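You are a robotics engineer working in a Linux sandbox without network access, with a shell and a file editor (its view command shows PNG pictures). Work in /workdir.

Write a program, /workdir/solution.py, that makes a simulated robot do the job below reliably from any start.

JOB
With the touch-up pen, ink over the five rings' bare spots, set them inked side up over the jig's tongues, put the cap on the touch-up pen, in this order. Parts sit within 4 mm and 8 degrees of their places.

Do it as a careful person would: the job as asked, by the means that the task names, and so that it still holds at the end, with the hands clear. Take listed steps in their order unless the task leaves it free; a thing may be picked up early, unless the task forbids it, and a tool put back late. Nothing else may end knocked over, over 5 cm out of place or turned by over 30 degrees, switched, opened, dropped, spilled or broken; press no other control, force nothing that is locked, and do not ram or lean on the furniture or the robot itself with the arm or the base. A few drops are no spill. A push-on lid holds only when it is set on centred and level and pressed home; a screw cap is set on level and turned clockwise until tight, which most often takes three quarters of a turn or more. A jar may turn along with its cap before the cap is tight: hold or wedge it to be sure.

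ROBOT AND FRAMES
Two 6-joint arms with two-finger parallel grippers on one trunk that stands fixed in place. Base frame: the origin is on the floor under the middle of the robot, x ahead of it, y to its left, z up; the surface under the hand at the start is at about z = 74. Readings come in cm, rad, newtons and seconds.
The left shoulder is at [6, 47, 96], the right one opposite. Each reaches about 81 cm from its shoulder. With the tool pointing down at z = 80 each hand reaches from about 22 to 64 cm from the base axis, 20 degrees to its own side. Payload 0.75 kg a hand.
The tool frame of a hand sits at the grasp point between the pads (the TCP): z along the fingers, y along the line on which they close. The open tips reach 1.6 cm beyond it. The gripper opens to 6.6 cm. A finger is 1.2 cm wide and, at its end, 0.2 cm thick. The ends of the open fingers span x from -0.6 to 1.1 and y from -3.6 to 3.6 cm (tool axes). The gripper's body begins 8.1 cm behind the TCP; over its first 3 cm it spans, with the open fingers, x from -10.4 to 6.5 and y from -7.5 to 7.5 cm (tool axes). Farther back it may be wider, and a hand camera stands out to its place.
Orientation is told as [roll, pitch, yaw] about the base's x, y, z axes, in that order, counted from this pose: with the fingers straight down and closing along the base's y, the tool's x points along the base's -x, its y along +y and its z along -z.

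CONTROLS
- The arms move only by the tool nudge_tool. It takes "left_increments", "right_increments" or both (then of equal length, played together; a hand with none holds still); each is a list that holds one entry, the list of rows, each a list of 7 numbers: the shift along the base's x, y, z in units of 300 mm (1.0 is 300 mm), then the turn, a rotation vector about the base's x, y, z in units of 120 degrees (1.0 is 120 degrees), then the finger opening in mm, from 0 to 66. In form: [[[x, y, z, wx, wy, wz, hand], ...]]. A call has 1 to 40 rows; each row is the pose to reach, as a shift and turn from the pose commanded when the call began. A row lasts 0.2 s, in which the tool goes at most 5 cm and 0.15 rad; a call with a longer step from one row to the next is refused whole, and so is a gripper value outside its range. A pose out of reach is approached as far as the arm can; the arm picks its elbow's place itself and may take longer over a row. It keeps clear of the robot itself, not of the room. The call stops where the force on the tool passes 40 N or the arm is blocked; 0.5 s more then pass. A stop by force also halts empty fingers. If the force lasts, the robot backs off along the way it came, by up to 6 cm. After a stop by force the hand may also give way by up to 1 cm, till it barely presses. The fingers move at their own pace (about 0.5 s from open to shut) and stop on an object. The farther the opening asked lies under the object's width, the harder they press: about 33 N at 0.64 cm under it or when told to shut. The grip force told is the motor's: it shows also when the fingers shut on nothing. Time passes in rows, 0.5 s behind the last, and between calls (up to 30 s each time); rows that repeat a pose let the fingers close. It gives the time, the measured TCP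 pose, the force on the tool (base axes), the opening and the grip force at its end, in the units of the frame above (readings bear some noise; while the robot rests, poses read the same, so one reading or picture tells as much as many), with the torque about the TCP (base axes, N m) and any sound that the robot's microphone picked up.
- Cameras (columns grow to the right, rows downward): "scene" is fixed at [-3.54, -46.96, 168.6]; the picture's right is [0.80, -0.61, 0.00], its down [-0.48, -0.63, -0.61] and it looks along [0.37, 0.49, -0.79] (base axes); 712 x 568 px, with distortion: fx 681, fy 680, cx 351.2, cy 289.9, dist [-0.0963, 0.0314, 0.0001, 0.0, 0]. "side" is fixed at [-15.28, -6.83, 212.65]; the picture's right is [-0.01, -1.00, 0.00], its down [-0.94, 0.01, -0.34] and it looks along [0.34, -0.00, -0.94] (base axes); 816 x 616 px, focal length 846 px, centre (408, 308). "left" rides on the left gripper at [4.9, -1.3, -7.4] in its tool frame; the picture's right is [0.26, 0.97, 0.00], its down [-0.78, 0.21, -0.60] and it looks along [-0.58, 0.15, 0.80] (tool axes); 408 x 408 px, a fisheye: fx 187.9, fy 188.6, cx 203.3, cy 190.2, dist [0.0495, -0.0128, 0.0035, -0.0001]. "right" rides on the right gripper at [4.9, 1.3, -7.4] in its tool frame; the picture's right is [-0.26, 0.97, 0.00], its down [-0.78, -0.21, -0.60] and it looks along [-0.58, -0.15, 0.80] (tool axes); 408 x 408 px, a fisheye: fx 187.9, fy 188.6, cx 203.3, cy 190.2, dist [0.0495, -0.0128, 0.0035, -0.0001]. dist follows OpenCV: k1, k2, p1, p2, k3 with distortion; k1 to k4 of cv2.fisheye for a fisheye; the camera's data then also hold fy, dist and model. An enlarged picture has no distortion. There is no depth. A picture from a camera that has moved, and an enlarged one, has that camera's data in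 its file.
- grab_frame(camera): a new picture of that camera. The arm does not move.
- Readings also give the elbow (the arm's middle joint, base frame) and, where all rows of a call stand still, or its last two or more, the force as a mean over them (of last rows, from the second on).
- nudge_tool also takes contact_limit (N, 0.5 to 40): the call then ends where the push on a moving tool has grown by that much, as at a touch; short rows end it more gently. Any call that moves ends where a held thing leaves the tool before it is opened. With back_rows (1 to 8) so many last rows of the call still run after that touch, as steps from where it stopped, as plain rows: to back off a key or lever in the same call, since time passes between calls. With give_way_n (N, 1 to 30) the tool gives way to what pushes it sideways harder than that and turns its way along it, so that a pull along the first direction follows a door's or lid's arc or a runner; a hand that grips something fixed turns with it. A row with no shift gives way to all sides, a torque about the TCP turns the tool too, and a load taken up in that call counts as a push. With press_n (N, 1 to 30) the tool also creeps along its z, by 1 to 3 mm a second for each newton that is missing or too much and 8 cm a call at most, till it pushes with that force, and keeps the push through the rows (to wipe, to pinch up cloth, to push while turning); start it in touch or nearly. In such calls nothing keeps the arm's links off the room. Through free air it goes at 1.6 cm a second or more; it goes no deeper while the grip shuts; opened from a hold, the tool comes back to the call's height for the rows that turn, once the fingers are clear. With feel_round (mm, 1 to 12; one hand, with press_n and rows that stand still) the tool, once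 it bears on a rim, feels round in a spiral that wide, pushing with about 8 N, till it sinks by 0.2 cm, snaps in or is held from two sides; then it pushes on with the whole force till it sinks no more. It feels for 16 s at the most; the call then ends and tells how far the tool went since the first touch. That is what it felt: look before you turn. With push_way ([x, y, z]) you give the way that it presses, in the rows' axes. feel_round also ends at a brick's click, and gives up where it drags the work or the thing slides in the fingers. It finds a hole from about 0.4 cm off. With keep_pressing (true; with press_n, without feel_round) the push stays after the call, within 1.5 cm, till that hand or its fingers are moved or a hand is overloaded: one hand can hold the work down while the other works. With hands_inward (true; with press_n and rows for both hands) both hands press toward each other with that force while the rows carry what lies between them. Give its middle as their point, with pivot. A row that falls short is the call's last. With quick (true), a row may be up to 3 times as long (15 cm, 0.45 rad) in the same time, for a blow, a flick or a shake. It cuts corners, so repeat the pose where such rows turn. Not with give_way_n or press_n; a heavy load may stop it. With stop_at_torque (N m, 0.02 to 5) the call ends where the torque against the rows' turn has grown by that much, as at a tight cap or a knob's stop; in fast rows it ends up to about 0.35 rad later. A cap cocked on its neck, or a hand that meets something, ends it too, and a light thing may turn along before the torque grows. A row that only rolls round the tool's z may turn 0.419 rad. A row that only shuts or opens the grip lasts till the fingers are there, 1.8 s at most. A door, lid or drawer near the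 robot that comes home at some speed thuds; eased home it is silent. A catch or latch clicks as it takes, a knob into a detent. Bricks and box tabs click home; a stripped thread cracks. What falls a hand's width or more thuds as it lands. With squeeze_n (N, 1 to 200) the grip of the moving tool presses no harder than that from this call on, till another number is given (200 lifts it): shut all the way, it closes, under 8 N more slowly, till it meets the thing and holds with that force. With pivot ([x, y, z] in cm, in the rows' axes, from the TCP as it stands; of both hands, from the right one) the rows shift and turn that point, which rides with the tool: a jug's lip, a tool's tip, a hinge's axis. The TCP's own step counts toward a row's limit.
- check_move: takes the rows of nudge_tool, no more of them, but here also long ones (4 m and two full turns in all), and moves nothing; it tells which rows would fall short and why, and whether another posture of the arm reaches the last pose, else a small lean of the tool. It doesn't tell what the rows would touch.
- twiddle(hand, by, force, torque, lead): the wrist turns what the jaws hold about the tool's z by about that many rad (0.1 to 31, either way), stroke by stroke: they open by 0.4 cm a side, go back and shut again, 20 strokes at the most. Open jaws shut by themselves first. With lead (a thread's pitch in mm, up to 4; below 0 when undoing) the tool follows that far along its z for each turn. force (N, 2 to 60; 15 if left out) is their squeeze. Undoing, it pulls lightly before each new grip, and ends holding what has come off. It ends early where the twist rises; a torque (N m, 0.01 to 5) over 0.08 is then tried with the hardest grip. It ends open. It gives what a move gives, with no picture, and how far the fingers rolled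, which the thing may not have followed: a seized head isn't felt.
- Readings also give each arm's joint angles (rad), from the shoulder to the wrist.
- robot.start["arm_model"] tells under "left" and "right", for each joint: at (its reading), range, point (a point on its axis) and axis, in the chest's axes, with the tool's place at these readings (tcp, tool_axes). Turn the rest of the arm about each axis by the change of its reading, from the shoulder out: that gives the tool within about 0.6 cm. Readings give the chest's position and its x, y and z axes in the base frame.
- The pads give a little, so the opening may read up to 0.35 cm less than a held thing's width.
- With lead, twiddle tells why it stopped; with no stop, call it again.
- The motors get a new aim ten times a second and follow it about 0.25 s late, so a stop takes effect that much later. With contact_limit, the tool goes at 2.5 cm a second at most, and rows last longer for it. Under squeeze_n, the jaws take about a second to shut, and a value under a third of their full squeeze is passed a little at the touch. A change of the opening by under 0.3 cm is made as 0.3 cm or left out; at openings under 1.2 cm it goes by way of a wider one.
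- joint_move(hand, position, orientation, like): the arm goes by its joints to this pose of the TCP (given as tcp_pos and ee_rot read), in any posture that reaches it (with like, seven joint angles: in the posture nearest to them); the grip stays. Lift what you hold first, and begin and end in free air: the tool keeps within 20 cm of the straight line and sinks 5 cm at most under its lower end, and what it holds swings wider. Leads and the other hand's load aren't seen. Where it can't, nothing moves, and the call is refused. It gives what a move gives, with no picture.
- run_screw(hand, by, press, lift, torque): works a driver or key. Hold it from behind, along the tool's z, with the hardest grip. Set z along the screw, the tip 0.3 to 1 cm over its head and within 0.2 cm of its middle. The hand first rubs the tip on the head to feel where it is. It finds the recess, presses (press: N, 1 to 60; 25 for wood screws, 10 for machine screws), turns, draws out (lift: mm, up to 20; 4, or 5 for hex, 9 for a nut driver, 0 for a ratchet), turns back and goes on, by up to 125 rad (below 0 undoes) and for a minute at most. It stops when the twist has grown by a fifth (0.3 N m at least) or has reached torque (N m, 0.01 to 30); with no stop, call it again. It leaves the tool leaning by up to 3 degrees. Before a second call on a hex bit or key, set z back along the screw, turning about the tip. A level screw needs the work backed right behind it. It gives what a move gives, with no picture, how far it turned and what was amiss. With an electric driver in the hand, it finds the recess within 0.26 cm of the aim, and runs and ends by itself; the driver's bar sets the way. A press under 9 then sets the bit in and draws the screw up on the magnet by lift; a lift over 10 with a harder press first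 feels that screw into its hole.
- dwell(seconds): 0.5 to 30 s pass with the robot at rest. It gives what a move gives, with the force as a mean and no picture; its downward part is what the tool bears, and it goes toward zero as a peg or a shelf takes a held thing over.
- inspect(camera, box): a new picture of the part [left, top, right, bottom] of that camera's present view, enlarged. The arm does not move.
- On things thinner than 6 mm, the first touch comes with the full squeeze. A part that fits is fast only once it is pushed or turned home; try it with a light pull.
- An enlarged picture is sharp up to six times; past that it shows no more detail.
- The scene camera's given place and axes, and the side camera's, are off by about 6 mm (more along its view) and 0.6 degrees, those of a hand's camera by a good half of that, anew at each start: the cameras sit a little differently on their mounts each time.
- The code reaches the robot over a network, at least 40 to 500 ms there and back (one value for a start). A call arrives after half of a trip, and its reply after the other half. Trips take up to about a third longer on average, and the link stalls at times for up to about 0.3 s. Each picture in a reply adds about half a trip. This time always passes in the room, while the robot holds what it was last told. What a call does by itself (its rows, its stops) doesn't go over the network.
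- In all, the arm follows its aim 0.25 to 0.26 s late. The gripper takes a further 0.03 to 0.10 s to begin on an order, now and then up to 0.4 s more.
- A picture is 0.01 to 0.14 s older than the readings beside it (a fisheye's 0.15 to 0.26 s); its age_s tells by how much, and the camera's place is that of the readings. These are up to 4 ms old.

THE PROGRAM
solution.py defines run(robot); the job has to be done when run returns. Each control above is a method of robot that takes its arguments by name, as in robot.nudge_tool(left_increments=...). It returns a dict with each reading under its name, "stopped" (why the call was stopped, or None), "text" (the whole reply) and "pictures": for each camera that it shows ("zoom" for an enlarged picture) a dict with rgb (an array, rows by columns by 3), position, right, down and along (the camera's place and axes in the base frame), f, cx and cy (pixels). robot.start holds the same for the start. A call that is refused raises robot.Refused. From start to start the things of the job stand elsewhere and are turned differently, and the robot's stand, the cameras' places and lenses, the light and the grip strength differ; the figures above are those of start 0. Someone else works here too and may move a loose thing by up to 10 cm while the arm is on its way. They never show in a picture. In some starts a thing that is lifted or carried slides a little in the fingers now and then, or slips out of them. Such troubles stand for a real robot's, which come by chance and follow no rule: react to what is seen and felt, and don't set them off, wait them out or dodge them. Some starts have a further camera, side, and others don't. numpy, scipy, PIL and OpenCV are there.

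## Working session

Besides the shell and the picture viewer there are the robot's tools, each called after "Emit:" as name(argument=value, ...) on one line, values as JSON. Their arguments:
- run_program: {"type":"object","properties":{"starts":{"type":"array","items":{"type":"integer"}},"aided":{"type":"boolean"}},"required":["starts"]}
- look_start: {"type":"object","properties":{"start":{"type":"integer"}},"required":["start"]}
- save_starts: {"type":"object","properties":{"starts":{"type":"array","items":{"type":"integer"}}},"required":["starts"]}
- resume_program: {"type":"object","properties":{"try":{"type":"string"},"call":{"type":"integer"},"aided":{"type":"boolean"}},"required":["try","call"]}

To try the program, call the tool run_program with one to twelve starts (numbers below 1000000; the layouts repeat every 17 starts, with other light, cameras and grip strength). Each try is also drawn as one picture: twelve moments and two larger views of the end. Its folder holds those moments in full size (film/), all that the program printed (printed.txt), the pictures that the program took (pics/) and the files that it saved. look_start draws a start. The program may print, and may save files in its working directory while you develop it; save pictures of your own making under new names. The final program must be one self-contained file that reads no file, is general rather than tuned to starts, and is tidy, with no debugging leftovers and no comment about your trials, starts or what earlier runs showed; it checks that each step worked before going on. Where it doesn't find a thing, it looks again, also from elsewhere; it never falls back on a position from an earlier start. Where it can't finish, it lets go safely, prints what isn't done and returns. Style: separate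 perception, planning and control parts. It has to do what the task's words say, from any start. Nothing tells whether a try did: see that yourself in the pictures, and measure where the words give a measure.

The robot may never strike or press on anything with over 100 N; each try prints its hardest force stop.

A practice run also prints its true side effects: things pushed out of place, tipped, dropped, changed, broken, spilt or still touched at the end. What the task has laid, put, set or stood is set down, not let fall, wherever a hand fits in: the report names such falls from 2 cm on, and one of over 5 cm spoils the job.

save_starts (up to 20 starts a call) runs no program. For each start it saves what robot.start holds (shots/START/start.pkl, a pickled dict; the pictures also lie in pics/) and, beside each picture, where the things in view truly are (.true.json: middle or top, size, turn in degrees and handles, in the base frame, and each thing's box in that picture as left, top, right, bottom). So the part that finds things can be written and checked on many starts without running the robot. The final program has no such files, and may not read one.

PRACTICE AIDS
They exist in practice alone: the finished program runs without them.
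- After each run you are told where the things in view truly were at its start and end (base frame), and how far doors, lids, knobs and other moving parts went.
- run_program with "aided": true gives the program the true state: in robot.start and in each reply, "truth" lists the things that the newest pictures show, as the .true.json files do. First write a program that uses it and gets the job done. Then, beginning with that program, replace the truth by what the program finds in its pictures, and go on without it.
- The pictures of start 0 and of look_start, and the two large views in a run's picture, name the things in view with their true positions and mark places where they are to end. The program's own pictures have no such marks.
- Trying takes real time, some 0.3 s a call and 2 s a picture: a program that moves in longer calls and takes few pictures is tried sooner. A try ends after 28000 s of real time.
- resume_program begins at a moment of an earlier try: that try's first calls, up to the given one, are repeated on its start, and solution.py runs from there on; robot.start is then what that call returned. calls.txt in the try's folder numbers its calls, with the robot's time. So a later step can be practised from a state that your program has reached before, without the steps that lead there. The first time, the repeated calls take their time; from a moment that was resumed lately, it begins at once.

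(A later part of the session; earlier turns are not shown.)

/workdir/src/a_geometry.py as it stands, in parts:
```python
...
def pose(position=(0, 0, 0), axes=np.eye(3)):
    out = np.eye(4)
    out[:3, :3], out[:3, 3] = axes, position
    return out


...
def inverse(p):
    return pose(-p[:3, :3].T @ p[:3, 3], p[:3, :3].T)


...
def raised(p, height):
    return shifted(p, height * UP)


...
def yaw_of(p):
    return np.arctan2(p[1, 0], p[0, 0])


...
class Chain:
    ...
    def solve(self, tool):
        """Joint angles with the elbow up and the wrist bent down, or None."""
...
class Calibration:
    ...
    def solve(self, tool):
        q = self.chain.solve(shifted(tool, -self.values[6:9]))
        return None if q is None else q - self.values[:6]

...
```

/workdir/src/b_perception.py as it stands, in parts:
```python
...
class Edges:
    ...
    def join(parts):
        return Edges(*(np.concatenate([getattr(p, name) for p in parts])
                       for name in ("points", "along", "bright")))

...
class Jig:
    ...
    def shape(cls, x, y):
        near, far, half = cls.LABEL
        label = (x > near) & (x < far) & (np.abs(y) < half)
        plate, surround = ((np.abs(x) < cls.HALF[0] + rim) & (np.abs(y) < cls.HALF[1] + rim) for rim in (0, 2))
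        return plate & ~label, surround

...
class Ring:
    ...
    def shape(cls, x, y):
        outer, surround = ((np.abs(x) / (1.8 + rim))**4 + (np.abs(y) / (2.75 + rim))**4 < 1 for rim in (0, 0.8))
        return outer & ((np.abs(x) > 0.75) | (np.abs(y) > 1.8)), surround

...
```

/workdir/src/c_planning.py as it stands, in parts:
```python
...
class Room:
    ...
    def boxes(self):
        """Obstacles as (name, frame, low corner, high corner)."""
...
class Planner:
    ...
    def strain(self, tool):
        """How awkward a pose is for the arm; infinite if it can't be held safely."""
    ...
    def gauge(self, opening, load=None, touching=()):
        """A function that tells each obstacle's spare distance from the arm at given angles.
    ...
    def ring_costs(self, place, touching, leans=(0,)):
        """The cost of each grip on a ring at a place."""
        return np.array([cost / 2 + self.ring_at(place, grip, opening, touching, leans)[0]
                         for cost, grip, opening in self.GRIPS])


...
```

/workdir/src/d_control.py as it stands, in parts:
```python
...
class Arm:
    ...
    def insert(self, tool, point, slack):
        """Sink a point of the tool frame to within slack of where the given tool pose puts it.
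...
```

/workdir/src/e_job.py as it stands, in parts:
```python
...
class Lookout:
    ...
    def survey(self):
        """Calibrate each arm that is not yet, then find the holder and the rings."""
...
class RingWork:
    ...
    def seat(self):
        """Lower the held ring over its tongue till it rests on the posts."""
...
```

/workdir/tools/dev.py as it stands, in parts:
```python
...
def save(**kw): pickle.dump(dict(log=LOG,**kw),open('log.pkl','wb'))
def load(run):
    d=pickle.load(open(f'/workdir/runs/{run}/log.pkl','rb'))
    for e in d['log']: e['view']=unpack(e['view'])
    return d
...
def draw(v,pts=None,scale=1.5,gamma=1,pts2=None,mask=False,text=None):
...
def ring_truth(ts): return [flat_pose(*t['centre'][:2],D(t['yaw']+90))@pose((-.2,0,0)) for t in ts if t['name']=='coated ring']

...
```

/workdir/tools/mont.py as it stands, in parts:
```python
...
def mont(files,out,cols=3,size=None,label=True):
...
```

```bash
cd /workdir; for s in 3 4; do echo == $s; grep -E "STEP|TROUBLE|FORCE|plan" runs/038_start$s/notes.txt | cut -c1-150 | head -62; done
```

```text
== 3
STEP survey t 0.0 look 0
STEP stage 4 t 129.3 look 28
STEP stage 2 t 129.3 look 28
STEP stage 3 t 129.3 look 28
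  plan 3 left 2 [40.32 -2.67]
STEP deliver t 145.9 look 31
STEP stage 0 t 159.6 look 33
  plan 0 left 18 [47.28  3.37]
STEP deliver t 182.1 look 36
STEP stage 1 t 196.9 look 38
  plan 1 left 7 [40.19 18.33]
STEP deliver t 223.5 look 41
STEP take_to_ink t 236.9 look 43
STEP ink 4 t 258.8 look 46
STEP ink 2 t 280.5 look 51
STEP ink 3 t 334.0 look 59
STEP ink 0 t 364.2 look 67
STEP ink 1 t 396.8 look 72
STEP ink 4 t 446.4 look 80
STEP ink 2 t 454.7 look 82
STEP ink 2 t 474.7 look 87
TROUBLE a ring is not where it was ['ink', 'draw', 'sight_ring']
STEP find_ring_again 2 t 644.2 look 118
STEP stage 2 t 662.8 look 121
STEP stage 2 t 723.2 look 126
STEP take_to_ink t 723.2 look 126
STEP ink 2 t 734.6 look 129
TROUBLE a spot stays bare ['ink']
STEP ink 2 t 984.0 look 160
TROUBLE a ring is not where it was ['ink', 'draw', 'sight_ring']
STEP find_ring_again 2 t 1198.7 look 191
STEP stage 2 t 1217.4 look 194
STEP ink 2 t 1217.4 look 194
STEP ink 2 t 1260.8 look 199
STEP ink 3 t 1266.7 look 201
STEP ink 0 t 1273.7 look 203
STEP ink 1 t 1279.8 look 205
TROUBLE the pen does not reach a ring ['ink']
STEP stage 1 t 1282.5 look 205
STEP stage 1 t 1329.5 look 210
  plan 1 left 1 [47.23 12.37]
STEP deliver t 1355.0 look 213
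STEP take_to_ink t 1370.0 look 215
STEP ink 1 t 1392.4 look 218
TROUBLE a ring is not where it was ['ink', 'draw', 'sight_ring']
STEP find_ring_again 1 t 1438.7 look 225
STEP stage 1 t 1459.4 look 228
STEP stage 1 t 1515.4 look 233
  plan 1 left 2 [50.25  9.39]
STEP deliver t 1543.1 look 236
STEP take_to_ink t 1555.5 look 238
STEP ink 1 t 1577.7 look 241
TROUBLE the pen is not seen in the fingers ['ink', 'bare_rest', 'sight_ring', 'look']
STEP ink 1 t 1719.9 look 259
TROUBLE the pen is not seen in the fingers ['ink', 'draw', 'sight_ring', 'look']
STEP ink 1 t 1840.1 look 277
TROUBLE the pen is not seen in the fingers ['ink', 'bare_rest', 'sight_ring', 'look']
STEP ink 1 t 1851.2 look 281
TROUBLE the pen is not seen in the fingers ['ink', 'sight_ring', 'look']
STEP ink 1 t 1857.2 look 283
TROUBLE the pen is not seen in the fingers ['ink', 'sight_ring', 'look']
STEP ink 1 t 1862.8 look 285
== 4
STEP survey t 0.0 look 0
STEP stage 4 t 136.2 look 28
STEP stage 2 t 136.2 look 28
STEP stage 3 t 136.2 look 28
  plan 3 left 14 [42.48 -2.06]
STEP deliver t 154.2 look 31
STEP stage 0 t 170.5 look 33
  plan 0 left 7 [42.23  6.94]
STEP deliver t 187.7 look 36
STEP stage 1 t 201.7 look 38
  plan 1 left 2 [49.31  4.14]
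TROUBLE a ring is not where it was ['stage', 'fetch', 'pick', 'sight_lying']
STEP find_ring_again 1 t 208.2 look 39
STEP stage 1 t 215.1 look 41
  plan 1 left 18 [49.31  4.14]
STEP deliver t 233.0 look 44
STEP take_to_ink t 259.3 look 46
STEP ink 4 t 286.1 look 49
STEP ink 2 t 346.8 look 60
STEP ink 3 t 414.3 look 69
STEP ink 0 t 466.7 look 80
STEP ink 1 t 524.0 look 88
TROUBLE a spot stays bare ['ink']
STEP ink 1 t 807.2 look 119
STEP ink 4 t 814.1 look 121
STEP ink 2 t 824.0 look 123
STEP ink 3 t 834.5 look 125
STEP ink 0 t 842.9 look 127
STEP ink 1 t 849.0 look 129
STEP put_back t 855.0 look 131
STEP fetch 4 t 912.0 look 136
  plan 4 right 3 None
STEP deliver t 929.1 look 139
TROUBLE a ring did not go down over its tongue ['deliver', 'seat']
STEP deliver t 967.5 look 141
TROUBLE a ring did not go down over its tongue ['deliver', 'seat']
STEP deliver t 988.1 look 143
TROUBLE a ring did not go down over its tongue ['deliver', 'seat']
STEP deliver t 1014.7 look 145
  FORCE right [-11.2  -7.9  22.5] 1046.7 [ 0.83  0.45  2.19 -0.92  0.5   1.91] [ 40.02 -25.2   76.19] 3
STEP find_ring_again 4 t 1049.4 look 145
STEP fetch 4 t 1059.9 look 148
  plan 4 right 3 None
STEP deliver t 1080.9 look 151
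STEP fetch 2 t 1127.7 look 154
TROUBLE a ring is out of reach ['fetch']
STEP find_ring_again 2 t 1127.7 look 154
STEP fetch 2 t 1140.2 look 157
TROUBLE a ring is out of reach ['fetch']
STEP find_ring_again 2 t 1140.2 look 157
STEP fetch 2 t 1152.1 look 160
TROUBLE a ring is out of reach ['fetch']
STEP find_ring_again 2 t 1152.1 look 160
STEP stage 2 t 1164.0 look 163
STEP take_to_ink t 1164.0 look 163
STEP ink 2 t 1179.5 look 166
STEP ink 2 t 1187.5 look 168
STEP put_back t 1193.3 look 170
STEP fetch 2 t 1243.7 look 175
TROUBLE a ring is out of reach ['fetch']
STEP find_ring_again 2 t 1245.8 look 175
STEP stage 2 t 1258.0 look 178
```

```bash
cd /workdir; python - <<'E'
from PIL import Image
ims=[Image.open(f'runs/038_start{s}/m.png') for s in (1,2,3,4)]
print([i.size for i in ims])
W=max(i.size[0] for i in ims); H=sum(i.size[1]+10 for i in ims)
o=Image.new('RGB',(W,H),(0,0,255)); y=0
for i in ims: o.paste(i,(0,y)); y+=i.size[1]+10
o.save('/tmp/m.png')
E
```

```text
[(960, 240), (960, 160), (960, 480), (960, 480)]
```

View /tmp/m.png

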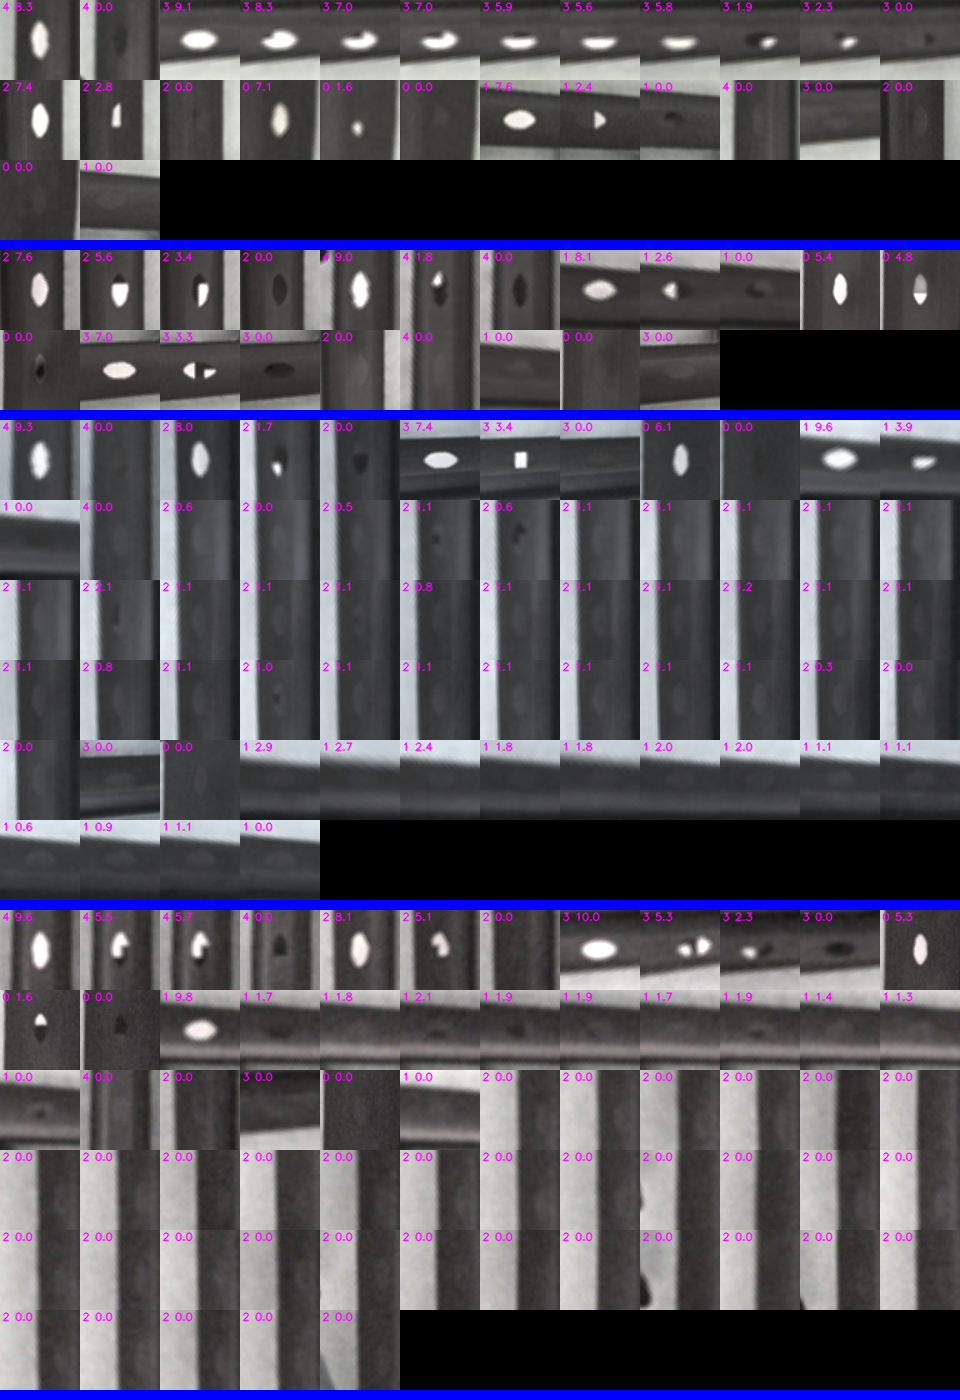

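```bash
cd /workdir; python - <<'E'
import json,glob
for s in range(17):
    T={}
    for f in glob.glob(f'shots/{s}/pics/*.true.json'):
        d=json.load(open(f)); d=d if isinstance(d,list) else d.get('things',d)
        for t in d:
            c=t.get('centre') or t.get('middle') or t.get('top')
            if t['name'] in('drying jig','pen holder','coated ring'): T[(t['name'],round(c[0]),round(c[1]))]=t['yaw']
    f=lambda n:' '.join('(%d,%d,%d)'%(k[1],k[2],v) for k,v in T.items() if k[0]==n)
    print(s,'J',f('drying jig'),'H',f('pen holder'),'R',f('coated ring'))
E
awk '/STEP ink 3/{c++} c==1' runs/038_start1/notes.txt | grep -E "touch|area|STEP" | head -24
```

```text
0 J (43,4,-90) H (41,-30,-101) R (32,23,-115) (33,-18,-4) (34,6,152) (26,-3,-51) (26,-20,-13)
1 J (48,19,-90) H (30,-11,-74) R (31,39,-63) (41,46,62) (38,22,-70) (27,10,57) (42,4,115)
2 J (48,14,-90) H (46,-16,-72) R (40,16,164) (39,2,-115) (32,-15,29) (31,24,-61) (27,-4,-124)
3 J (58,9,-90) H (46,-21,-71) R (38,25,-122) (42,39,-178) (41,9,122) (46,19,-150) (37,-11,162)
4 J (58,9,-90) H (48,-15,-88) R (40,24,-165) (43,32,-41) (62,-18,123) (48,21,46) (38,-26,-109)
5 J (48,14,-90) H (33,-19,-74) R (36,33,127) (29,17,176) (33,-8,-12) (30,6,142) (55,-14,-147)
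6 J (48,9,-90) H (48,-24,-65) R (33,26,45) (26,10,-120) (39,0,-66) (29,-4,-173) (39,13,107)
7 J (48,9,-90) H (48,-20,-56) R (40,19,-36) (26,6,-116) (27,29,132) (43,39,18) (37,0,-33)
8 J (43,14,-90) H (26,-15,-90) R (31,39,-125) (29,33,-2) (28,15,-93) (44,-17,-144) (26,1,-172)
9 J (58,4,-90) H (51,-26,-83) R (50,32,134) (35,-8,23) (48,16,-54) (39,-19,105) (45,-9,59)
10 J (48,14,-90) H (42,-22,-81) R (34,4,169) (38,39,90) (30,-9,121) (40,-6,42) (30,22,126)
11 J (43,24,-90) H (36,-3,-60) R (29,31,21) (32,44,129) (23,14,171) (31,15,-158) (48,-16,-161)
12 J (48,14,-90) H (31,-17,-63) R (34,24,-153) (39,5,80) (25,19,94) (31,3,-28) (57,-11,-53)
13 J (53,24,-90) H (49,-5,-73) R (44,37,70) (42,9,-10) (46,16,-68) (33,15,106) (34,1,-49)
14 J (53,14,-90) H (39,-15,-108) R (34,7,133) (44,49,-6) (44,14,138) (42,-1,14) (41,-28,-47)
15 J (53,-1,-90) H (38,-30,-90) R (40,6,176) (32,1,-149) (58,24,-65) (44,-5,-92) (42,-17,-169)
16 J (53,-1,-90) H (47,-29,-67) R (46,29,-78) (33,-16,16) (38,-3,112) (41,13,111) (37,-37,-99)
STEP ink 3 t 385.0 look 66
ring 3 area 9.13 t 390.3
   touch [ 1.  -0.4 -2. ] F 4.6
ring 3 area 8.31 t 405.4
   touch [ 0.4 -0.  -2.2] F 0.5
ring 3 area 7.00 t 427.6
   touch [ 0.9 -0.3 -2.7] F 5.6
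ring 3 area 7.00 t 443.4
   touch [-0.4 -1.2 -2.9] F 2.5
ring 3 area 5.94 t 469.7
   touch [ 0.7 -0.2 -2. ] F 2.1
ring 3 area 5.63 t 489.0
   touch [-1.5 -3.2 -3.4] F 0.9
ring 3 area 5.75 t 515.1
   touch [ 0.7  2.  -3.4] F 4.0
ring 3 area 1.94 t 530.3
   touch [-0.5 -1.3 -3.3] F 0.6
ring 3 area 2.25 t 554.4
   touch [-0.3  1.6 -3.1] F 1.3
ring 3 area 0.00 t 572.4
STEP ink 2 t 574.0 look 96
ring 2 area 7.44 t 580.4
   touch [0.1 0.4 1.1] F 2.9
ring 2 area 2.75 t 590.0
```

```bash
cd /workdir; awk '/STEP ink 3/{c++} c==1' runs/038_start1/notes.txt | head -75 | cut -c1-100
```

```text
STEP ink 3 t 385.0 look 66
  pen 0.91 lean 30.1 [0.11 0.03 8.46] w 1.04
  pen 0.92 lean 30.1 [0.05 0.03 8.52] w 1.04
ring 3 area 9.13 t 390.3
  pen 0.91 lean 30.2 [0.01 0.04 8.55] w 1.04
      low [0.4 0.7 6.4] 1.2 [ 0.3  0.  -0.1]
      low [ 1.1 -0.6  5.2] 0.9 [ 0.  -0.1 -0.2]
      low [-0.9 -1.3  3.7] 1.5 [-0.1  0.4 -0.3]
      low [-0.2  0.6  2.3] 0.8 [ 0.3  0.3 -0.4]
      low [-0.4  0.8  2.4] 1.4 [ 0.3  0.3 -0.4]
      low [0.6 1.7 2.8] 0.4 [ 0.5  0.1 -0.4]
      low [0.8 0.4 2.3] 4.6 [ 0.2  0.  -0.3]
  pen 0.92 lean 30.5 [-0.01  0.04  8.56] w 1.04
   touch [ 1.  -0.4 -2. ] F 4.6
  pen 0.91 lean 30.4 [-0.04  0.04  8.6 ] w 1.04
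ring 3 area 8.31 t 405.4
  pen 0.90 lean 30.5 [-0.06  0.05  8.63] w 1.04
      low [ 0.3 -0.6  6.8] 0.5 [ 0.   0.  -0.1]
      low [ 0.  -0.5  6.9] 0.2 [ 0.   0.1 -0.2]
      low [0.5 0.1 7.1] 0.6 [ 0.2  0.  -0.3]
      low [0.5 0.1 7.1] 1.0 [ 0.2  0.  -0.3]
      low [0.8 0.8 7.9] 0.6 [ 0.3 -0.  -0.3]
      low [ 0.9 -0.2  7.1] 0.5 [ 0.1 -0.  -0.4]
      low [0.2 0.5 7.2] 1.5 [ 0.2 -0.1 -0.3]
      low [0.5 1.  7.4] 0.4 [ 0.3 -0.2 -0.3]
      low [0.2 1.6 7.6] 0.3 [ 0.4 -0.3  0. ]
      low [-0.1  0.8  6. ] -0.2 [ 0.2 -0.2  0. ]
      low [-0.8 -0.4  4.6] 0.6 [ 0.1 -0.1  0.2]
      low [-1.  -0.6  4.5] 0.2 [ 0.  -0.1  0.2]
      low [ 1.2 -1.1  4.3] 0.8 [-0.1 -0.4 -0.3]
      low [ 0.2 -1.1  3.2] 1.4 [-0.1 -0.2 -0.3]
      low [-0.  -1.7  1.4] 0.6 [-0.3 -0.1 -0.3]
      low [-0.4  1.6  1.6] 1.6 [ 0.5  0.  -0.5]
      low [ 0.4 -0.8 -0.4] 0.5 [-0.1 -0.2 -0.4]
  pen 0.92 lean 30.7 [-0.07  0.05  8.62] w 1.04
   touch [ 0.4 -0.  -2.2] F 0.5
  pen 0.92 lean 30.6 [-0.08  0.06  8.64] w 1.04
ring 3 area 7.00 t 427.6
  pen 0.92 lean 30.6 [-0.08  0.06  8.64] w 1.04
      low [-0.4 -0.4  6.5] 1.9 [-0. -0. -0.]
      low [-0.3 -0.2  5. ] 1.5 [-0. -0.  0.]
      low [-0.3 -0.2  5. ] 0.7 [-0. -0.  0.]
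      low [0.2 0.1 4.7] 1.1 [ 0.1 -0.1 -0.1]
      low [-0.5 -0.5  2.2] 1.3 [-0.   0.  -0.1]
      low [-0.7 -1.1  0.3] 0.6 [-0.2  0.1 -0.1]
      low [0.6 0.9 1.1] 0.4 [ 0.2 -0.1 -0.2]
      low [0.5 0.3 0. ] 5.6 [ 0.2 -0.1 -0.3]
  pen 0.92 lean 30.8 [-0.09  0.06  8.63] w 1.04
   touch [ 0.9 -0.3 -2.7] F 5.6
  pen 0.92 lean 30.7 [-0.1   0.06  8.66] w 1.04
ring 3 area 7.00 t 443.4
  pen 0.92 lean 30.7 [-0.09  0.06  8.65] w 1.04
      low [-0.2  0.7  7.7] 0.8 [ 0.2  0.  -0.1]
      low [0.6 1.2 7.9] 1.5 [ 0.3 -0.2 -0.1]
      low [ 0.3 -1.7  6.8] -0.3 [-0.3 -0.2  0.1]
      low [-1.1 -0.9  7.1] 0.1 [-0.2  0.1  0.1]
      low [-0.1  1.7  8.1] 0.7 [ 0.4 -0.1  0.2]
      low [0.2 0.  7.5] 0.5 [ 0.  -0.2  0.3]
      low [ 1.1 -1.3  7.1] 0.2 [-0.2 -0.  -0.1]
      low [ 0.5 -1.   7.1] 0.5 [-0.2 -0.1 -0.2]
      low [ 0.8 -0.7  7.4] 1.8 [-0.1 -0.1 -0.3]
      low [0.2 2.3 8.6] 1.0 [ 0.5  0.  -0.4]
      low [1.  1.5 7.2] 0.5 [ 0.3 -0.3 -0. ]
      low [1.  0.6 6.3] 0.7 [ 0.1 -0.3 -0. ]
      low [-0.5 -0.   6. ] 0.7 [-0.   0.1  0. ]
      low [-0.1 -1.3  4.5] 0.6 [-0.3 -0.1  0.2]
      low [1.3 0.6 5.6] 1.4 [ 0.  -0.3 -0.1]
      low [-0.5  1.5  5.1] 0.8 [ 0.2 -0.1 -0.2]
      low [0.6 1.2 5.2] 2.3 [ 0.3 -0.2  0. ]
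      low [-1.1 -2.4  1.1] 1.2 [-0.6  0.1  0.2]
      low [-0.7  0.2  0.9] 0.5 [-0.   0.1 -0. ]
      low [-0.4 -0.   0.9] 2.2 [-0.1  0.1 -0. ]
      low [-0.4 -0.   0.9] 1.8 [-0.1  0.1 -0. ]
      low [-0.4 -0.1 -0. ] 2.5 [-0.1  0.1 -0. ]
  pen 0.88 lean 30.8 [-0.09  0.06  8.65] w 1.04
```

```bash
cd /workdir; cat tools/show.py tools/mont.py; python tools/show.py 038_start1 66 12
```

```text
import sys; sys.path.insert(0,'/workdir/tools')
from dev import *
L=load(sys.argv[1])['log'][int(sys.argv[2]):][:int(sys.argv[3])]
mont([draw(e['view'],scale=300/e['view'].rgb.shape[0],gamma=.8,text=e['tag'][-28:]) for e in L],'/tmp/m.png',4)
import sys
from PIL import Image, ImageDraw
def mont(files,out,cols=3,size=None,label=True):
    ims=[Image.open(f).convert('RGB') if isinstance(f,str) else Image.fromarray(f) for f in files]
    if size: ims=[im.resize((size,int(size*im.height/im.width)),Image.LANCZOS) for im in ims]
    w=max(i.width for i in ims);h=max(i.height for i in ims)
    rows=(len(ims)+cols-1)//cols
    W=Image.new('RGB',(cols*w,rows*h))
    d=ImageDraw.Draw(W)
    for k,im in enumerate(ims):
        W.paste(im,((k%cols)*w,(k//cols)*h))
        if label and isinstance(files[k],str): d.text(((k%cols)*w+3,(k//cols)*h+3),files[k].split('/')[-1],fill=(255,0,0))
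    W.save(out)
if __name__=='__main__':
    mont(sys.argv[4:],sys.argv[1],int(sys.argv[2]),int(sys.argv[3]) or None)
```

View /tmp/m.png

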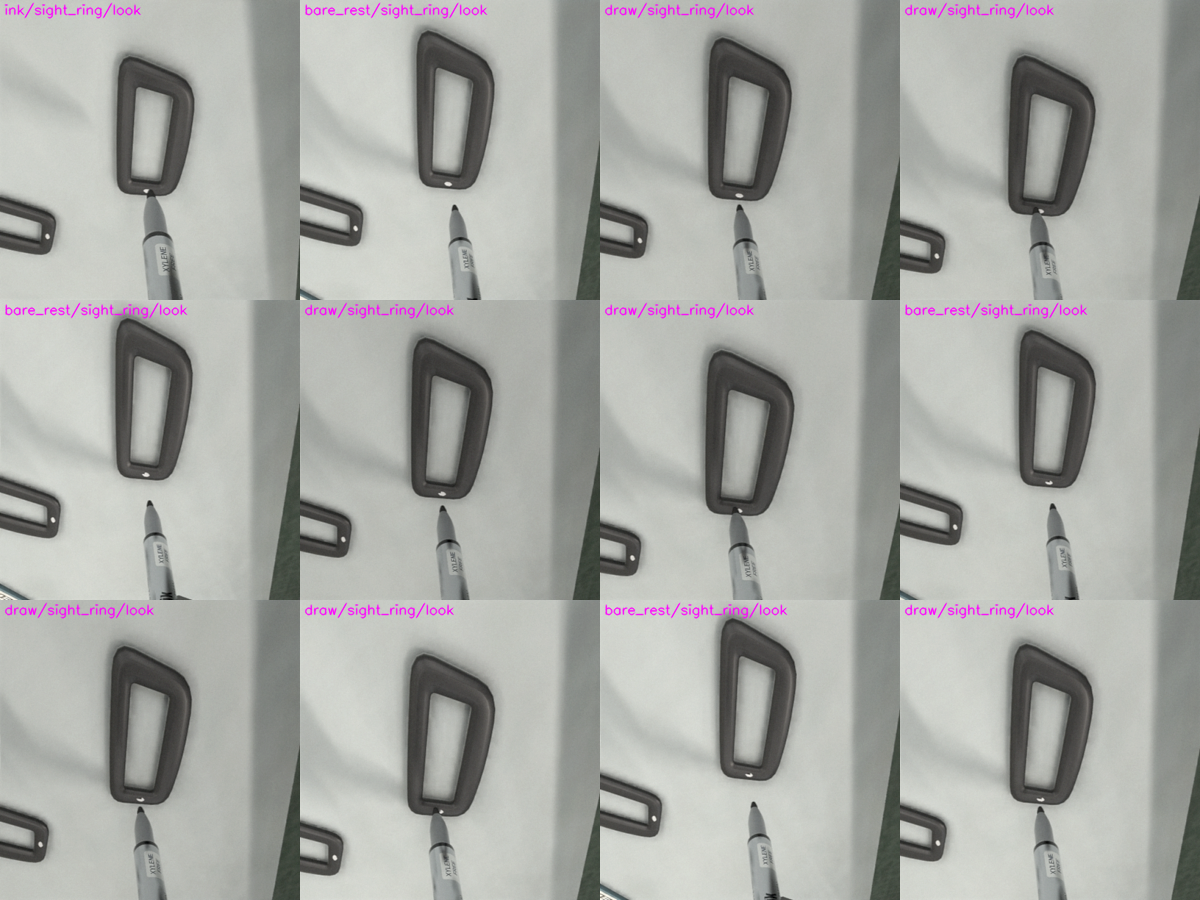

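```bash
cd /workdir; cat > /tmp/t1.py <<'E'
import sys; sys.path.insert(0,'/workdir/tools')
from dev import *
L=load('038_start1')['log']
print([t for t in L[67]['truth'] if t['name'] in('touch-up pen',)])
print([t for t in L[67]['truth'] if t['name'] in('coated ring',)][0])
for i in (35,36,37,38,39,45,46,47):
    print(i,L[i]['tag'],L[i]['t'],[(np.round(t['centre'],1).tolist(),round(t['yaw'])) for t in L[i]['truth'] if t['name']=='coated ring'])
E
python /tmp/t1.py; for s in 1 2 3 4; do echo $s; grep touch runs/038_start$s/notes.txt | sed 's/[][]/ /g' | awk '{printf "%s(%d) ", $4,$6}'; echo; done
```

```text
[{'name': 'touch-up pen', 'centre': [28.1, 11.7, 83.3], 'size': [1.6, 1.3, 14.1], 'yaw': 11.0, 'tilt': 178, 'foot_top_z': [76.2, 90.3]}]
{'name': 'coated ring', 'centre': [40.1, -4.9, 74.2], 'size': [5.4, 3.5, 0.5], 'yaw': -45.0, 'tilt': 0, 'foot_top_z': [74.0, 74.5]}
35 fetch/pick/sight_held 188.8 [([30.4, 39.2, 76.3], -63), ([41.0, 45.7, 74.2], 62), ([33.5, 1.5, 74.2], -45), ([27.1, 9.7, 74.2], 57), ([41.7, 4.4, 74.2], 115)]
36 work/find_ring_again/sweep 198.0 [([35.4, 34.4, 74.2], -80), ([41.0, 45.7, 74.2], 62), ([33.5, 1.5, 74.2], -45), ([27.1, 9.7, 74.2], 57), ([41.7, 4.4, 74.2], 115)]
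37 find_ring_again/examine/close_view 200.8 [([35.4, 34.4, 74.2], -80), ([41.0, 45.7, 74.2], 62), ([33.5, 1.5, 74.2], -45), ([27.1, 9.7, 74.2], 57), ([41.7, 4.4, 74.2], 115)]
38 fetch/pick/sight_lying 205.0 [([31.6, 38.9, 74.2], -84), ([41.0, 45.7, 74.2], 62), ([33.5, 1.5, 74.2], -45), ([27.1, 9.7, 74.2], 57), ([41.7, 4.4, 74.2], 115)]
39 work/find_ring_again/sweep 210.2 [([31.6, 38.9, 74.2], -84), ([41.0, 45.7, 74.2], 62), ([33.5, 1.5, 74.2], -45), ([27.1, 9.7, 74.2], 57), ([41.7, 4.4, 74.2], 115)]
45 fetch/pick/sight_held 253.7 [([31.5, 38.8, 76.3], -86), ([41.0, 45.7, 74.2], 62), ([33.5, 1.5, 74.2], -45), ([27.1, 9.7, 74.2], 57), ([41.7, 4.4, 74.2], 115)]
46 work/find_ring_again/sweep 263.4 [([36.4, 31.5, 74.2], -95), ([41.0, 45.7, 74.2], 62), ([33.5, 1.5, 74.2], -45), ([27.1, 9.7, 74.2], 57), ([41.7, 4.4, 74.2], 115)]
47 find_ring_again/examine/close_view 266.2 [([36.4, 31.5, 74.2], -95), ([41.0, 45.7, 74.2], 62), ([33.5, 1.5, 74.2], -45), ([27.1, 9.7, 74.2], 57), ([41.7, 4.4, 74.2], 115)]
1
-0.4(5) -2.(4) -2.2(0) -2.7(5) -2.9(2) -2.(2) -3.4(0) -3.4(4) -3.3(0) -3.1(1) 1.1(2) 1.1(7) 0.8(3) 0.6(6) 0.1(4) 
2
-2.4(5) -1.4(4) -0.7(5) -1.(3) -1.4(3) -1.8(3) -2.4(3) 0.8(3) 1.2(5) 0.7(3) 0.7(3) 
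3
-0.2(3) 0.1(5) 0.1(4) 0.9(3) 0.9(4) 0.4(6) 0.4(2) 0.3(3) 0.3(3) 0.4(4) 0.4(3) 0.4(2) 0.5(3) 0.5(4) 0.5(2) 0.5(2) 0.5(4) 0.6(5) 0.(4) -0.(4) -0.2(4) -0.3(2) -0.1(2) -0.1(3) 0.1(8) 0.(3) 0.1(3) 0.1(2) 0.4(4) 0.4(4) 0.5(7) 0.5(2) 0.5(3) 0.7(4) 0.6(3) 1.(5) -4.3(0) -3.4(0) 1.4(3) -2.5(1) -3.2(4) -3.2(3) -2.2(3) -2.7(5) -0.3(4) -1.9(0) -3.9(4) -3.7(4) 
4
-1.2(4) -1.4(3) -1.7(3) -1.3(3) -1.1(4) 1.2(5) 1.4(3) 1.4(2) 0.5(3) 0.5(4) -1.2(9) -1.3(3) -1.1(3) -1.3(5) -1.4(10) -1.4(5) -1.2(5) -1.1(4) -3.3(0) -1.3(8) 
```

```bash
cd /workdir; grep -E "  pen |STEP" runs/038_start3/notes.txt | awk '/take_to_ink t 1555/{p=1} p' | cut -c1-70 | head -60; python tools/show.py 038_start3 254 12
```

```text
STEP take_to_ink t 1555.5 look 238
  pen 0.93 lean 28.5 [0.19 0.02 8.21] w 1.05
STEP ink 1 t 1577.7 look 241
  pen 0.92 lean 28.3 [0.24 0.   8.17] w 1.05
  pen 0.87 lean 28.0 [ 0.26 -0.    8.16] w 1.05
  pen 0.89 lean 27.9 [ 0.28 -0.01  8.14] w 1.05
  pen 0.82 lean 24.9 [ 0.32 -0.01  8.1 ] w 1.05
  pen 0.85 lean 22.4 [ 0.36 -0.01  8.07] w 1.05
  pen 0.88 lean 21.9 [ 0.42 -0.02  8.05] w 1.05
  pen 0.89 lean 21.9 [ 0.42 -0.03  8.06] w 1.05
  pen 0.78 lean 18.6 [ 0.42 -0.02  8.07] w 1.05
  pen 0.88 lean 18.4 [ 0.46 -0.01  8.04] w 1.05
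  pen 0.91 lean 18.3 [ 0.48 -0.02  8.02] w 1.05
  pen 0.85 lean 14.5 [ 0.63 -0.04  7.77] w 1.05
  pen 0.87 lean 14.1 [ 0.66 -0.03  7.79] w 1.05
  pen 0.87 lean 14.2 [ 0.64 -0.03  7.81] w 1.05
  pen 0.78 lean 9.9 [ 0.68 -0.02  7.79] w 1.05
  pen 0.80 lean 9.6 [ 0.7  -0.02  7.8 ] w 1.05
  pen 0.81 lean 8.9 [ 0.69 -0.02  7.81] w 1.05
  pen 0.35 lean 5.8 [ 0.61 -0.11  7.79] w 1.05
STEP ink 1 t 1719.9 look 259
  pen 0.85 lean 0.6 [0.7  0.04 8.06] w 1.05
  pen 0.82 lean 0.7 [0.69 0.04 8.08] w 1.05
  pen 0.79 lean 0.7 [0.7  0.03 8.06] w 1.05
  pen 0.80 lean 0.7 [0.69 0.03 8.06] w 1.05
  pen 0.76 lean -1.1 [0.71 0.03 7.99] w 1.05
  pen 0.79 lean -1.4 [0.75 0.01 7.94] w 1.05
  pen 0.74 lean -1.6 [0.77 0.   7.89] w 1.05
  pen 0.75 lean -2.0 [0.77 0.01 7.9 ] w 1.05
  pen 0.77 lean -2.0 [0.77 0.   7.86] w 1.05
  pen 0.73 lean -2.0 [0.78 0.   7.83] w 1.05
  pen 0.75 lean -3.1 [0.75 0.03 8.03] w 1.05
  pen 0.74 lean -3.0 [ 0.81 -0.01  7.74] w 1.05
  pen 0.71 lean -3.0 [ 0.8  -0.    7.76] w 1.05
  pen 0.62 lean 16.0 [-0.57 -0.    5.15] w 1.05
  pen 0.49 lean 14.6 [-0.61  0.01  4.84] w 1.05
STEP ink 1 t 1840.1 look 277
  pen 0.54 lean -2.6 [-0.06  0.31 10.13] w 1.05
  pen 0.49 lean -4.2 [-0.04  0.11 10.39] w 1.05
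STEP ink 1 t 1851.2 look 281
  pen 0.46 lean 2.1 [-0.65  0.07  8.16] w 1.05
STEP ink 1 t 1857.2 look 283
  pen 0.45 lean -3.4 [ 0.05  0.22 10.09] w 1.05
STEP ink 1 t 1862.8 look 285
  pen 0.40 lean -5.1 [-0.12  0.38 10.43] w 1.05
STEP ink 1 t 1868.5 look 287
  pen 0.54 lean -3.5 [ 0.09  0.24 10.09] w 1.05
  pen 0.51 lean -5.0 [ 0.1   0.06 10.41] w 1.05
STEP ink 1 t 1880.9 look 291
STEP stage 1 t 1883.5 look 291
  pen 0.41 lean -3.9 [ 0.13  0.28 10.11] w 1.05
  pen 0.47 lean 5.7 [0.08 0.05 7.57] w 1.05
  pen 0.45 lean 15.8 [-0.57 -0.02  7.46] w 1.05
  pen 0.38 lean -5.4 [ 1.04 -0.24 11.6 ] w 1.05
```

```bash
cd /workdir; awk '/STEP fetch 4 t 912/{p=1} /STEP fetch 2 t 1127/{p=0} p' runs/038_start4/notes.txt > /tmp/n.txt; grep -v " low " /tmp/n.txt | cut -c1-110; awk '/STEP deliver t 929/{p=1} /STEP deliver t 967/{p=0} p' /tmp/n.txt | grep low | cut -c1-70
```

```text
STEP fetch 4 t 912.0 look 136
  plan 4 right 3 None
  lying 0.98 122 [-0.7 -0.6 -0.1  0.1  0.   0. ]
  lying 0.84 104 [-0.5  0.3 -0.1  0.   0.1  0. ]
  pick 3 [-1.  -0.3  0.8] [-3.5 -0.9  4.4]
  held 0.83 90 [ 0.6 -0.6 -0.7 -0.2 -0.4 -2.3] 5.15
STEP deliver t 929.1 look 139
  held 0.92 98 [-1.1 -0.  -1.1 -1.6  7.5  2.4] 5.04
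  seat 0.92 98 [-0.2 -0.2  0.2 -0.  -0.   0. ]
  held 0.62 66 [-0.5  0.1 -0.2 -0.1 -1.5  0.2] 5.04
  seat 0.88 74 [-0.1 -0.6  0.2 -0.   0.   0. ]
  down [ 0.9  0.2  7.2  2.8 -4.2  1.2] [ 1.2 -2.1  5.5]
TROUBLE a ring did not go down over its tongue ['deliver', 'seat']
STEP deliver t 967.5 look 141
  held 0.68 71 [-0.1  0.1  1.3 -0.3 -4.2 -0.2] 5.04
  seat 0.82 116 [-0.7  0.1  0.3 -0.  -0.   0. ]
  held 0.78 81 [ 0.2  0.1 -0.1 -0.1 -0.4  0.3] 5.04
  seat 0.91 86 [-0.1 -0.3  0.   0.  -0.   0. ]
  down [ 1.6 -0.3  7.2  0.2 -0.6  0. ] [7.4 4.4 7.9]
TROUBLE a ring did not go down over its tongue ['deliver', 'seat']
STEP deliver t 988.1 look 143
  held 0.75 79 [ 0.2 -0.   0.9 -0.1 -4.4  0. ] 5.06
  seat 0.99 142 [-0.1 -0.2  0.3 -0.  -0.   0. ]
  held 0.87 91 [ 0.5  0.  -0.3 -0.3 -1.5 -0.6] 5.06
  seat 0.99 100 [-0.2 -0.9 -1.5 -0.  -0.   0. ]
  down [ 0.8  0.5  8.4  0.2 -1.5 -0.3] [6.2 5.  5.3]
TROUBLE a ring did not go down over its tongue ['deliver', 'seat']
STEP deliver t 1014.7 look 145
  FORCE right [-11.2  -7.9  22.5] 1046.7 [ 0.83  0.45  2.19 -0.92  0.5   1.91] [ 40.02 -25.2   76.19] 3
STEP find_ring_again 4 t 1049.4 look 145
STEP fetch 4 t 1059.9 look 148
  plan 4 right 3 None
  lying 0.95 118 [-1.2 -0.7  0.   0.   0.1  0. ]
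  lying 0.83 103 [ 0.1 -0.4  0.5  0.   0.1 -0. ]
  pick 3 [-0.2  0.7  0.4] [-4.8 -0.5  8.3]
  held 0.83 89 [-0.4 -0.2 -0.6 -0.3 -0.6 -1. ] 5.11
STEP deliver t 1080.9 look 151
  held 0.99 106 [ 0.6  0.  -0.4 -0.1  0.4  0.1] 5.11
  seat 0.88 102 [-0.3  0.4  0.6 -0.  -0.   0. ]
  held 0.84 90 [ 0.3 -0.  -0.  -0.1  0.  -0.5] 5.11
  seat 0.90 63 [-0.3 -0.3 -0.2 -0.  -0.   0. ]
  down [ 0.9  0.5 -0.1  1.8 -2.2  0.6] [2.4 1.3 8.1]
  sits 0.68 84 [-0.1  0.1  1.  -0.1  0.3  1.2]
      low [ 0.2  1.2 20.1] -0.2 [ 0.2 -0.2  0.5]
      low [ 0.4  1.1 20.2] -0.1 [ 0.2 -0.3  0.4]
      low [ 1.2 -2.5 19.5] 0.2 [-0.2 -0.2 -0.2]
      low [ 1.2  1.4 21.2] 0.4 [ 0.2 -0.5  0.5]
      low [ 0.1  0.6 19.3] -0.9 [ 0.2 -0.2  0.4]
      low [-0.4  0.6 19. ] -0.2 [ 0.3 -0.1  0.3]
      low [-0.4  0.6 19. ] 0.2 [ 0.3 -0.1  0.3]
      low [-0.2  1.2 19.2] 0.9 [ 0.4 -0.1  0.4]
      low [-0.2  1.3 18.9] 1.0 [ 0.4 -0.1  0.4]
      low [ 0.8  0.3 16.8] 0.3 [ 0.3 -0.2  0.5]
      low [ 1.  -0.2 15.8] 2.0 [ 0.1 -0.3  0.5]
      low [ 1.1 -0.4 15.3] 2.8 [ 0.2 -0.3  0.2]
      low [ 1.4 -1.  14.9] 2.0 [ 0.1 -0.1  0.5]
      low [ 1.5 -0.6 15.1] 2.9 [ 0.2 -0.2  0.6]
      low [ 1.5 -0.6 15.1] 2.0 [ 0.3 -0.2  0.4]
      low [ 1.3  1.  15.6] 3.0 [ 0.4 -0.4  0.6]
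      low [ 0.2 -0.6 13.6] 3.4 [-0.2 -0.1  0.8]
      low [ 0.7  0.1 13.7] 4.3 [-0.2 -0.1  0.9]
      low [ 0.7 -0.2 13. ] 4.6 [-0.3 -0.1  0.8]
      low [ 0.9  0.2 13.2] 5.5 [-0.1 -0.1  0.8]
```

```bash
cd /workdir; cat > /tmp/t2.py <<'E'
import sys; sys.path.insert(0,'/workdir/tools')
from dev import *
job=pickle.load(open('runs/038_start4/survey.pkl','rb')); room=job.room
r=[r for r in room.rings if r.tongue==2][0]; print(r.pose[:3,3],np.degrees(yaw_of(r.pose)), room.jig[:3,3], room.holder[:3,3])
P=job.arms[1].planner; print(P.model.chain.shoulder,P.model.chain.upper,P.model.chain.fore,P.model.chain.hand,P.model.chain.bend,P.model.chain.limits, P.model.values)
names=[b[0] if isinstance(b[0],str) else 'ring' for b in room.boxes()]
for k,(c,g,o) in enumerate(P.GRIPS):
    T=r.pose@inverse(g); s=P.strain(T); q=P.model.solve(T)
    if q is None: continue
    sp=P.gauge(o,None,('table',r))[0](q); j=sp.argmin()
    print(k,np.round(q,2),round(s,1),round(P.strain(raised(T,3)),1),names[j],round(sp[j],1))
for a in job.arms: print(np.round(a.planner.ring_costs(room.seat(2),('jig',),SEAT_LEANS),1))
E
python /tmp/t2.py
```

```text
[ 65.39 -16.04  73.97] -145.69444407289615 [60.63 10.46 74.  ] [ 50.7  -13.42  74.  ]
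[  5.99 -47.01  96.  ] 30.58653461901168 29.99425444981088 19.97140706109612 0.19606530309878917 [[-3.05  3.05]
 [-1.82  1.22]
 [ 0.03  3.11]
 [-3.05  3.05]
 [-1.83  2.2 ]
 [-3.05  3.05]] [ 0.02  0.01 -0.    0.01  0.04 -0.03  4.52  0.06  0.33 -0.35 -0.11  0.36 -0.   -0.   -0.   -0.   -0.   -0.  ]
0 [0.48 1.12 0.73 0.02 1.04 3.07] inf inf behind -0.3
14 [ 0.48  1.1   0.79  0.02  0.95 -0.08] 0.2 0.0 behind -2.9
15 [ 0.47  0.94  1.17  0.09  0.5  -0.14] 0.2 0.0 behind -0.6
16 [ 0.47  0.88  1.37  0.29  0.2  -0.35] inf inf holder 0.3
17 [ 0.46  0.87  1.5   2.11  0.06 -2.17] inf inf holder -1.3
[inf inf 4.8 1.  0.9 1.5 inf inf inf inf inf inf 6.2 inf inf inf inf inf inf inf inf 4.6 4.6 inf]
[inf inf inf inf inf inf inf inf inf inf inf inf inf inf inf inf inf inf inf inf inf inf inf inf]
```

```bash
cd /workdir; cat > /tmp/t3.py <<'E'
import sys; sys.path.insert(0,'/workdir/tools')
from dev import *
for s in (1,2,3,4):
    job=pickle.load(open(f'runs/038_start{s}/survey.pkl','rb')); room=job.room
    d=load(f'038_start{s}'); L=d['log']
    T={}
    for e in L[:28]:
        for t in e['truth']: T[(t['name'],round(t['centre'][0]),round(t['centre'][1]))]=t
    g=lambda n:[t for k,t in T.items() if k[0]==n]
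    print(s,'jig',room.jig[:2,3]-g('drying jig')[0]['centre'][:2],round(np.degrees(yaw_of(room.jig)),1),'holder',room.holder[:2,3]-g('pen holder')[0]['centre'][:2])
    R=ring_truth(g('coated ring'))
    print('  rings',[ np.round(min(((r.pose[:3,3]-p[:3,3]) for p in R),key=np.linalg.norm),1).tolist() for r in room.rings])
    for a in job.arms: print('  ',a.hand,np.round(np.degrees(a.model.values[:6]),1),a.model.values[6:12],len(a.model.sightings))
    print('  chest',d['start']['chest position'],np.round(d['start']['chest axes'],3).tolist())
E
python /tmp/t3.py
```

```text
1 jig [1.44 0.67] 0.8 holder [1.81 0.46]
  rings [[1.7, 0.6, 0.0], [1.6, 0.2, 0.2], [1.5, 0.5, 0.1], [1.2, 0.5, 0.0], [1.2, 0.6, -0.0]]
   left [-0.   0.2  0.1  2.4 -3.6  4.7] [-0.01  0.    0.15 -0.2   0.27 -0.15] 10
   right [ 0.8  0.2 -0.  -0.3  1.2  0.9] [ 2.77  0.18  0.22 -0.1   0.28  0.08] 10
  chest [-0.01, 0.0, 96.0] [[1.0, -0.0, 0.0], [0.0, 1.0, 0.0], [0.0, 0.0, 1.0]]
2 jig [ 0.26 -1.31] -1.3 holder [-0.3  -1.11]
  rings [[-0.3, -0.9, 0.0], [-0.1, -0.8, -0.1], [0.2, -1.0, -0.0], [0.4, -1.2, -0.1], [0.6, -1.0, -0.1]]
   left [ 0.  -0.1  0.1 -4.2 -3.  -1.6] [ 0.    0.02  0.09 -0.42 -0.31  0.01] 10
   right [-2.4 -0.3  0.1  3.9 -1.3 -1.3] [-1.41 -0.82  0.06 -0.61 -0.31  0.31] 10
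  chest [0.02, -0.0, 96.01] [[1.0, -0.0, 0.0], [0.0, 1.0, 0.0], [0.0, 0.0, 1.0]]
3 jig [0.35 0.44] 0.3 holder [0.64 0.41]
  rings [[0.5, 0.4, 0.0], [0.4, 0.3, -0.0], [0.4, 0.4, -0.0], [0.4, 0.3, 0.0], [0.2, 0.3, 0.1]]
   left [-0.  -0.1  0.3  1.4 -0.7 -0.1] [-0.01 -0.    0.07 -0.45  0.13 -0.11] 10
   right [ 1.3  0.3 -0.4 -2.7 -1.7  0.6] [ 0.12  0.26  0.   -0.13  0.03 -0.  ] 10
  chest [-0.01, -0.0, 95.99] [[1.0, -0.0, 0.0], [0.0, 1.0, 0.0], [0.0, 0.0, 1.0]]
4 jig [2.33 1.46] 1.6 holder [3.   1.18]
  rings [[3.3, 1.0, 0.1], [3.0, 1.5, -0.0], [1.9, 1.2, -0.1], [2.0, 1.0, -0.2], [1.8, 1.1, -0.2]]
   left [-0.   0.5 -0.9  4.5 -2.9 -1.5] [-0.02 -0.   -0.23 -0.36 -0.18  0.44] 10
   right [ 1.4  0.5 -0.1  0.3  2.1 -1.5] [ 4.52  0.06  0.33 -0.35 -0.11  0.36] 10
  chest [-0.01, -0.01, 96.0] [[1.0, 0.0, 0.0], [0.0, 1.0, 0.0], [0.0, 0.0, 1.0]]
```

```bash
cd /workdir; cat > /tmp/t4.py <<'E'
import sys; sys.path.insert(0,'/workdir/tools')
from dev import *
ims=[]
for s in (1,2,3):
    L=load(f'038_start{s}')['log']
    E=[e for e in L if e['tag'].endswith('find_holder/close_view')][:1]+[e for e in L if 'stands' in e['tag']][-1:]
    ims+=[draw(e['view'],scale=380/e['view'].rgb.shape[0],gamma=.8,text=e['tag'][-28:]) for e in E]
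mont(ims,'/tmp/m.png',3)
E
python /tmp/t4.py
```

```text
(no output)
```

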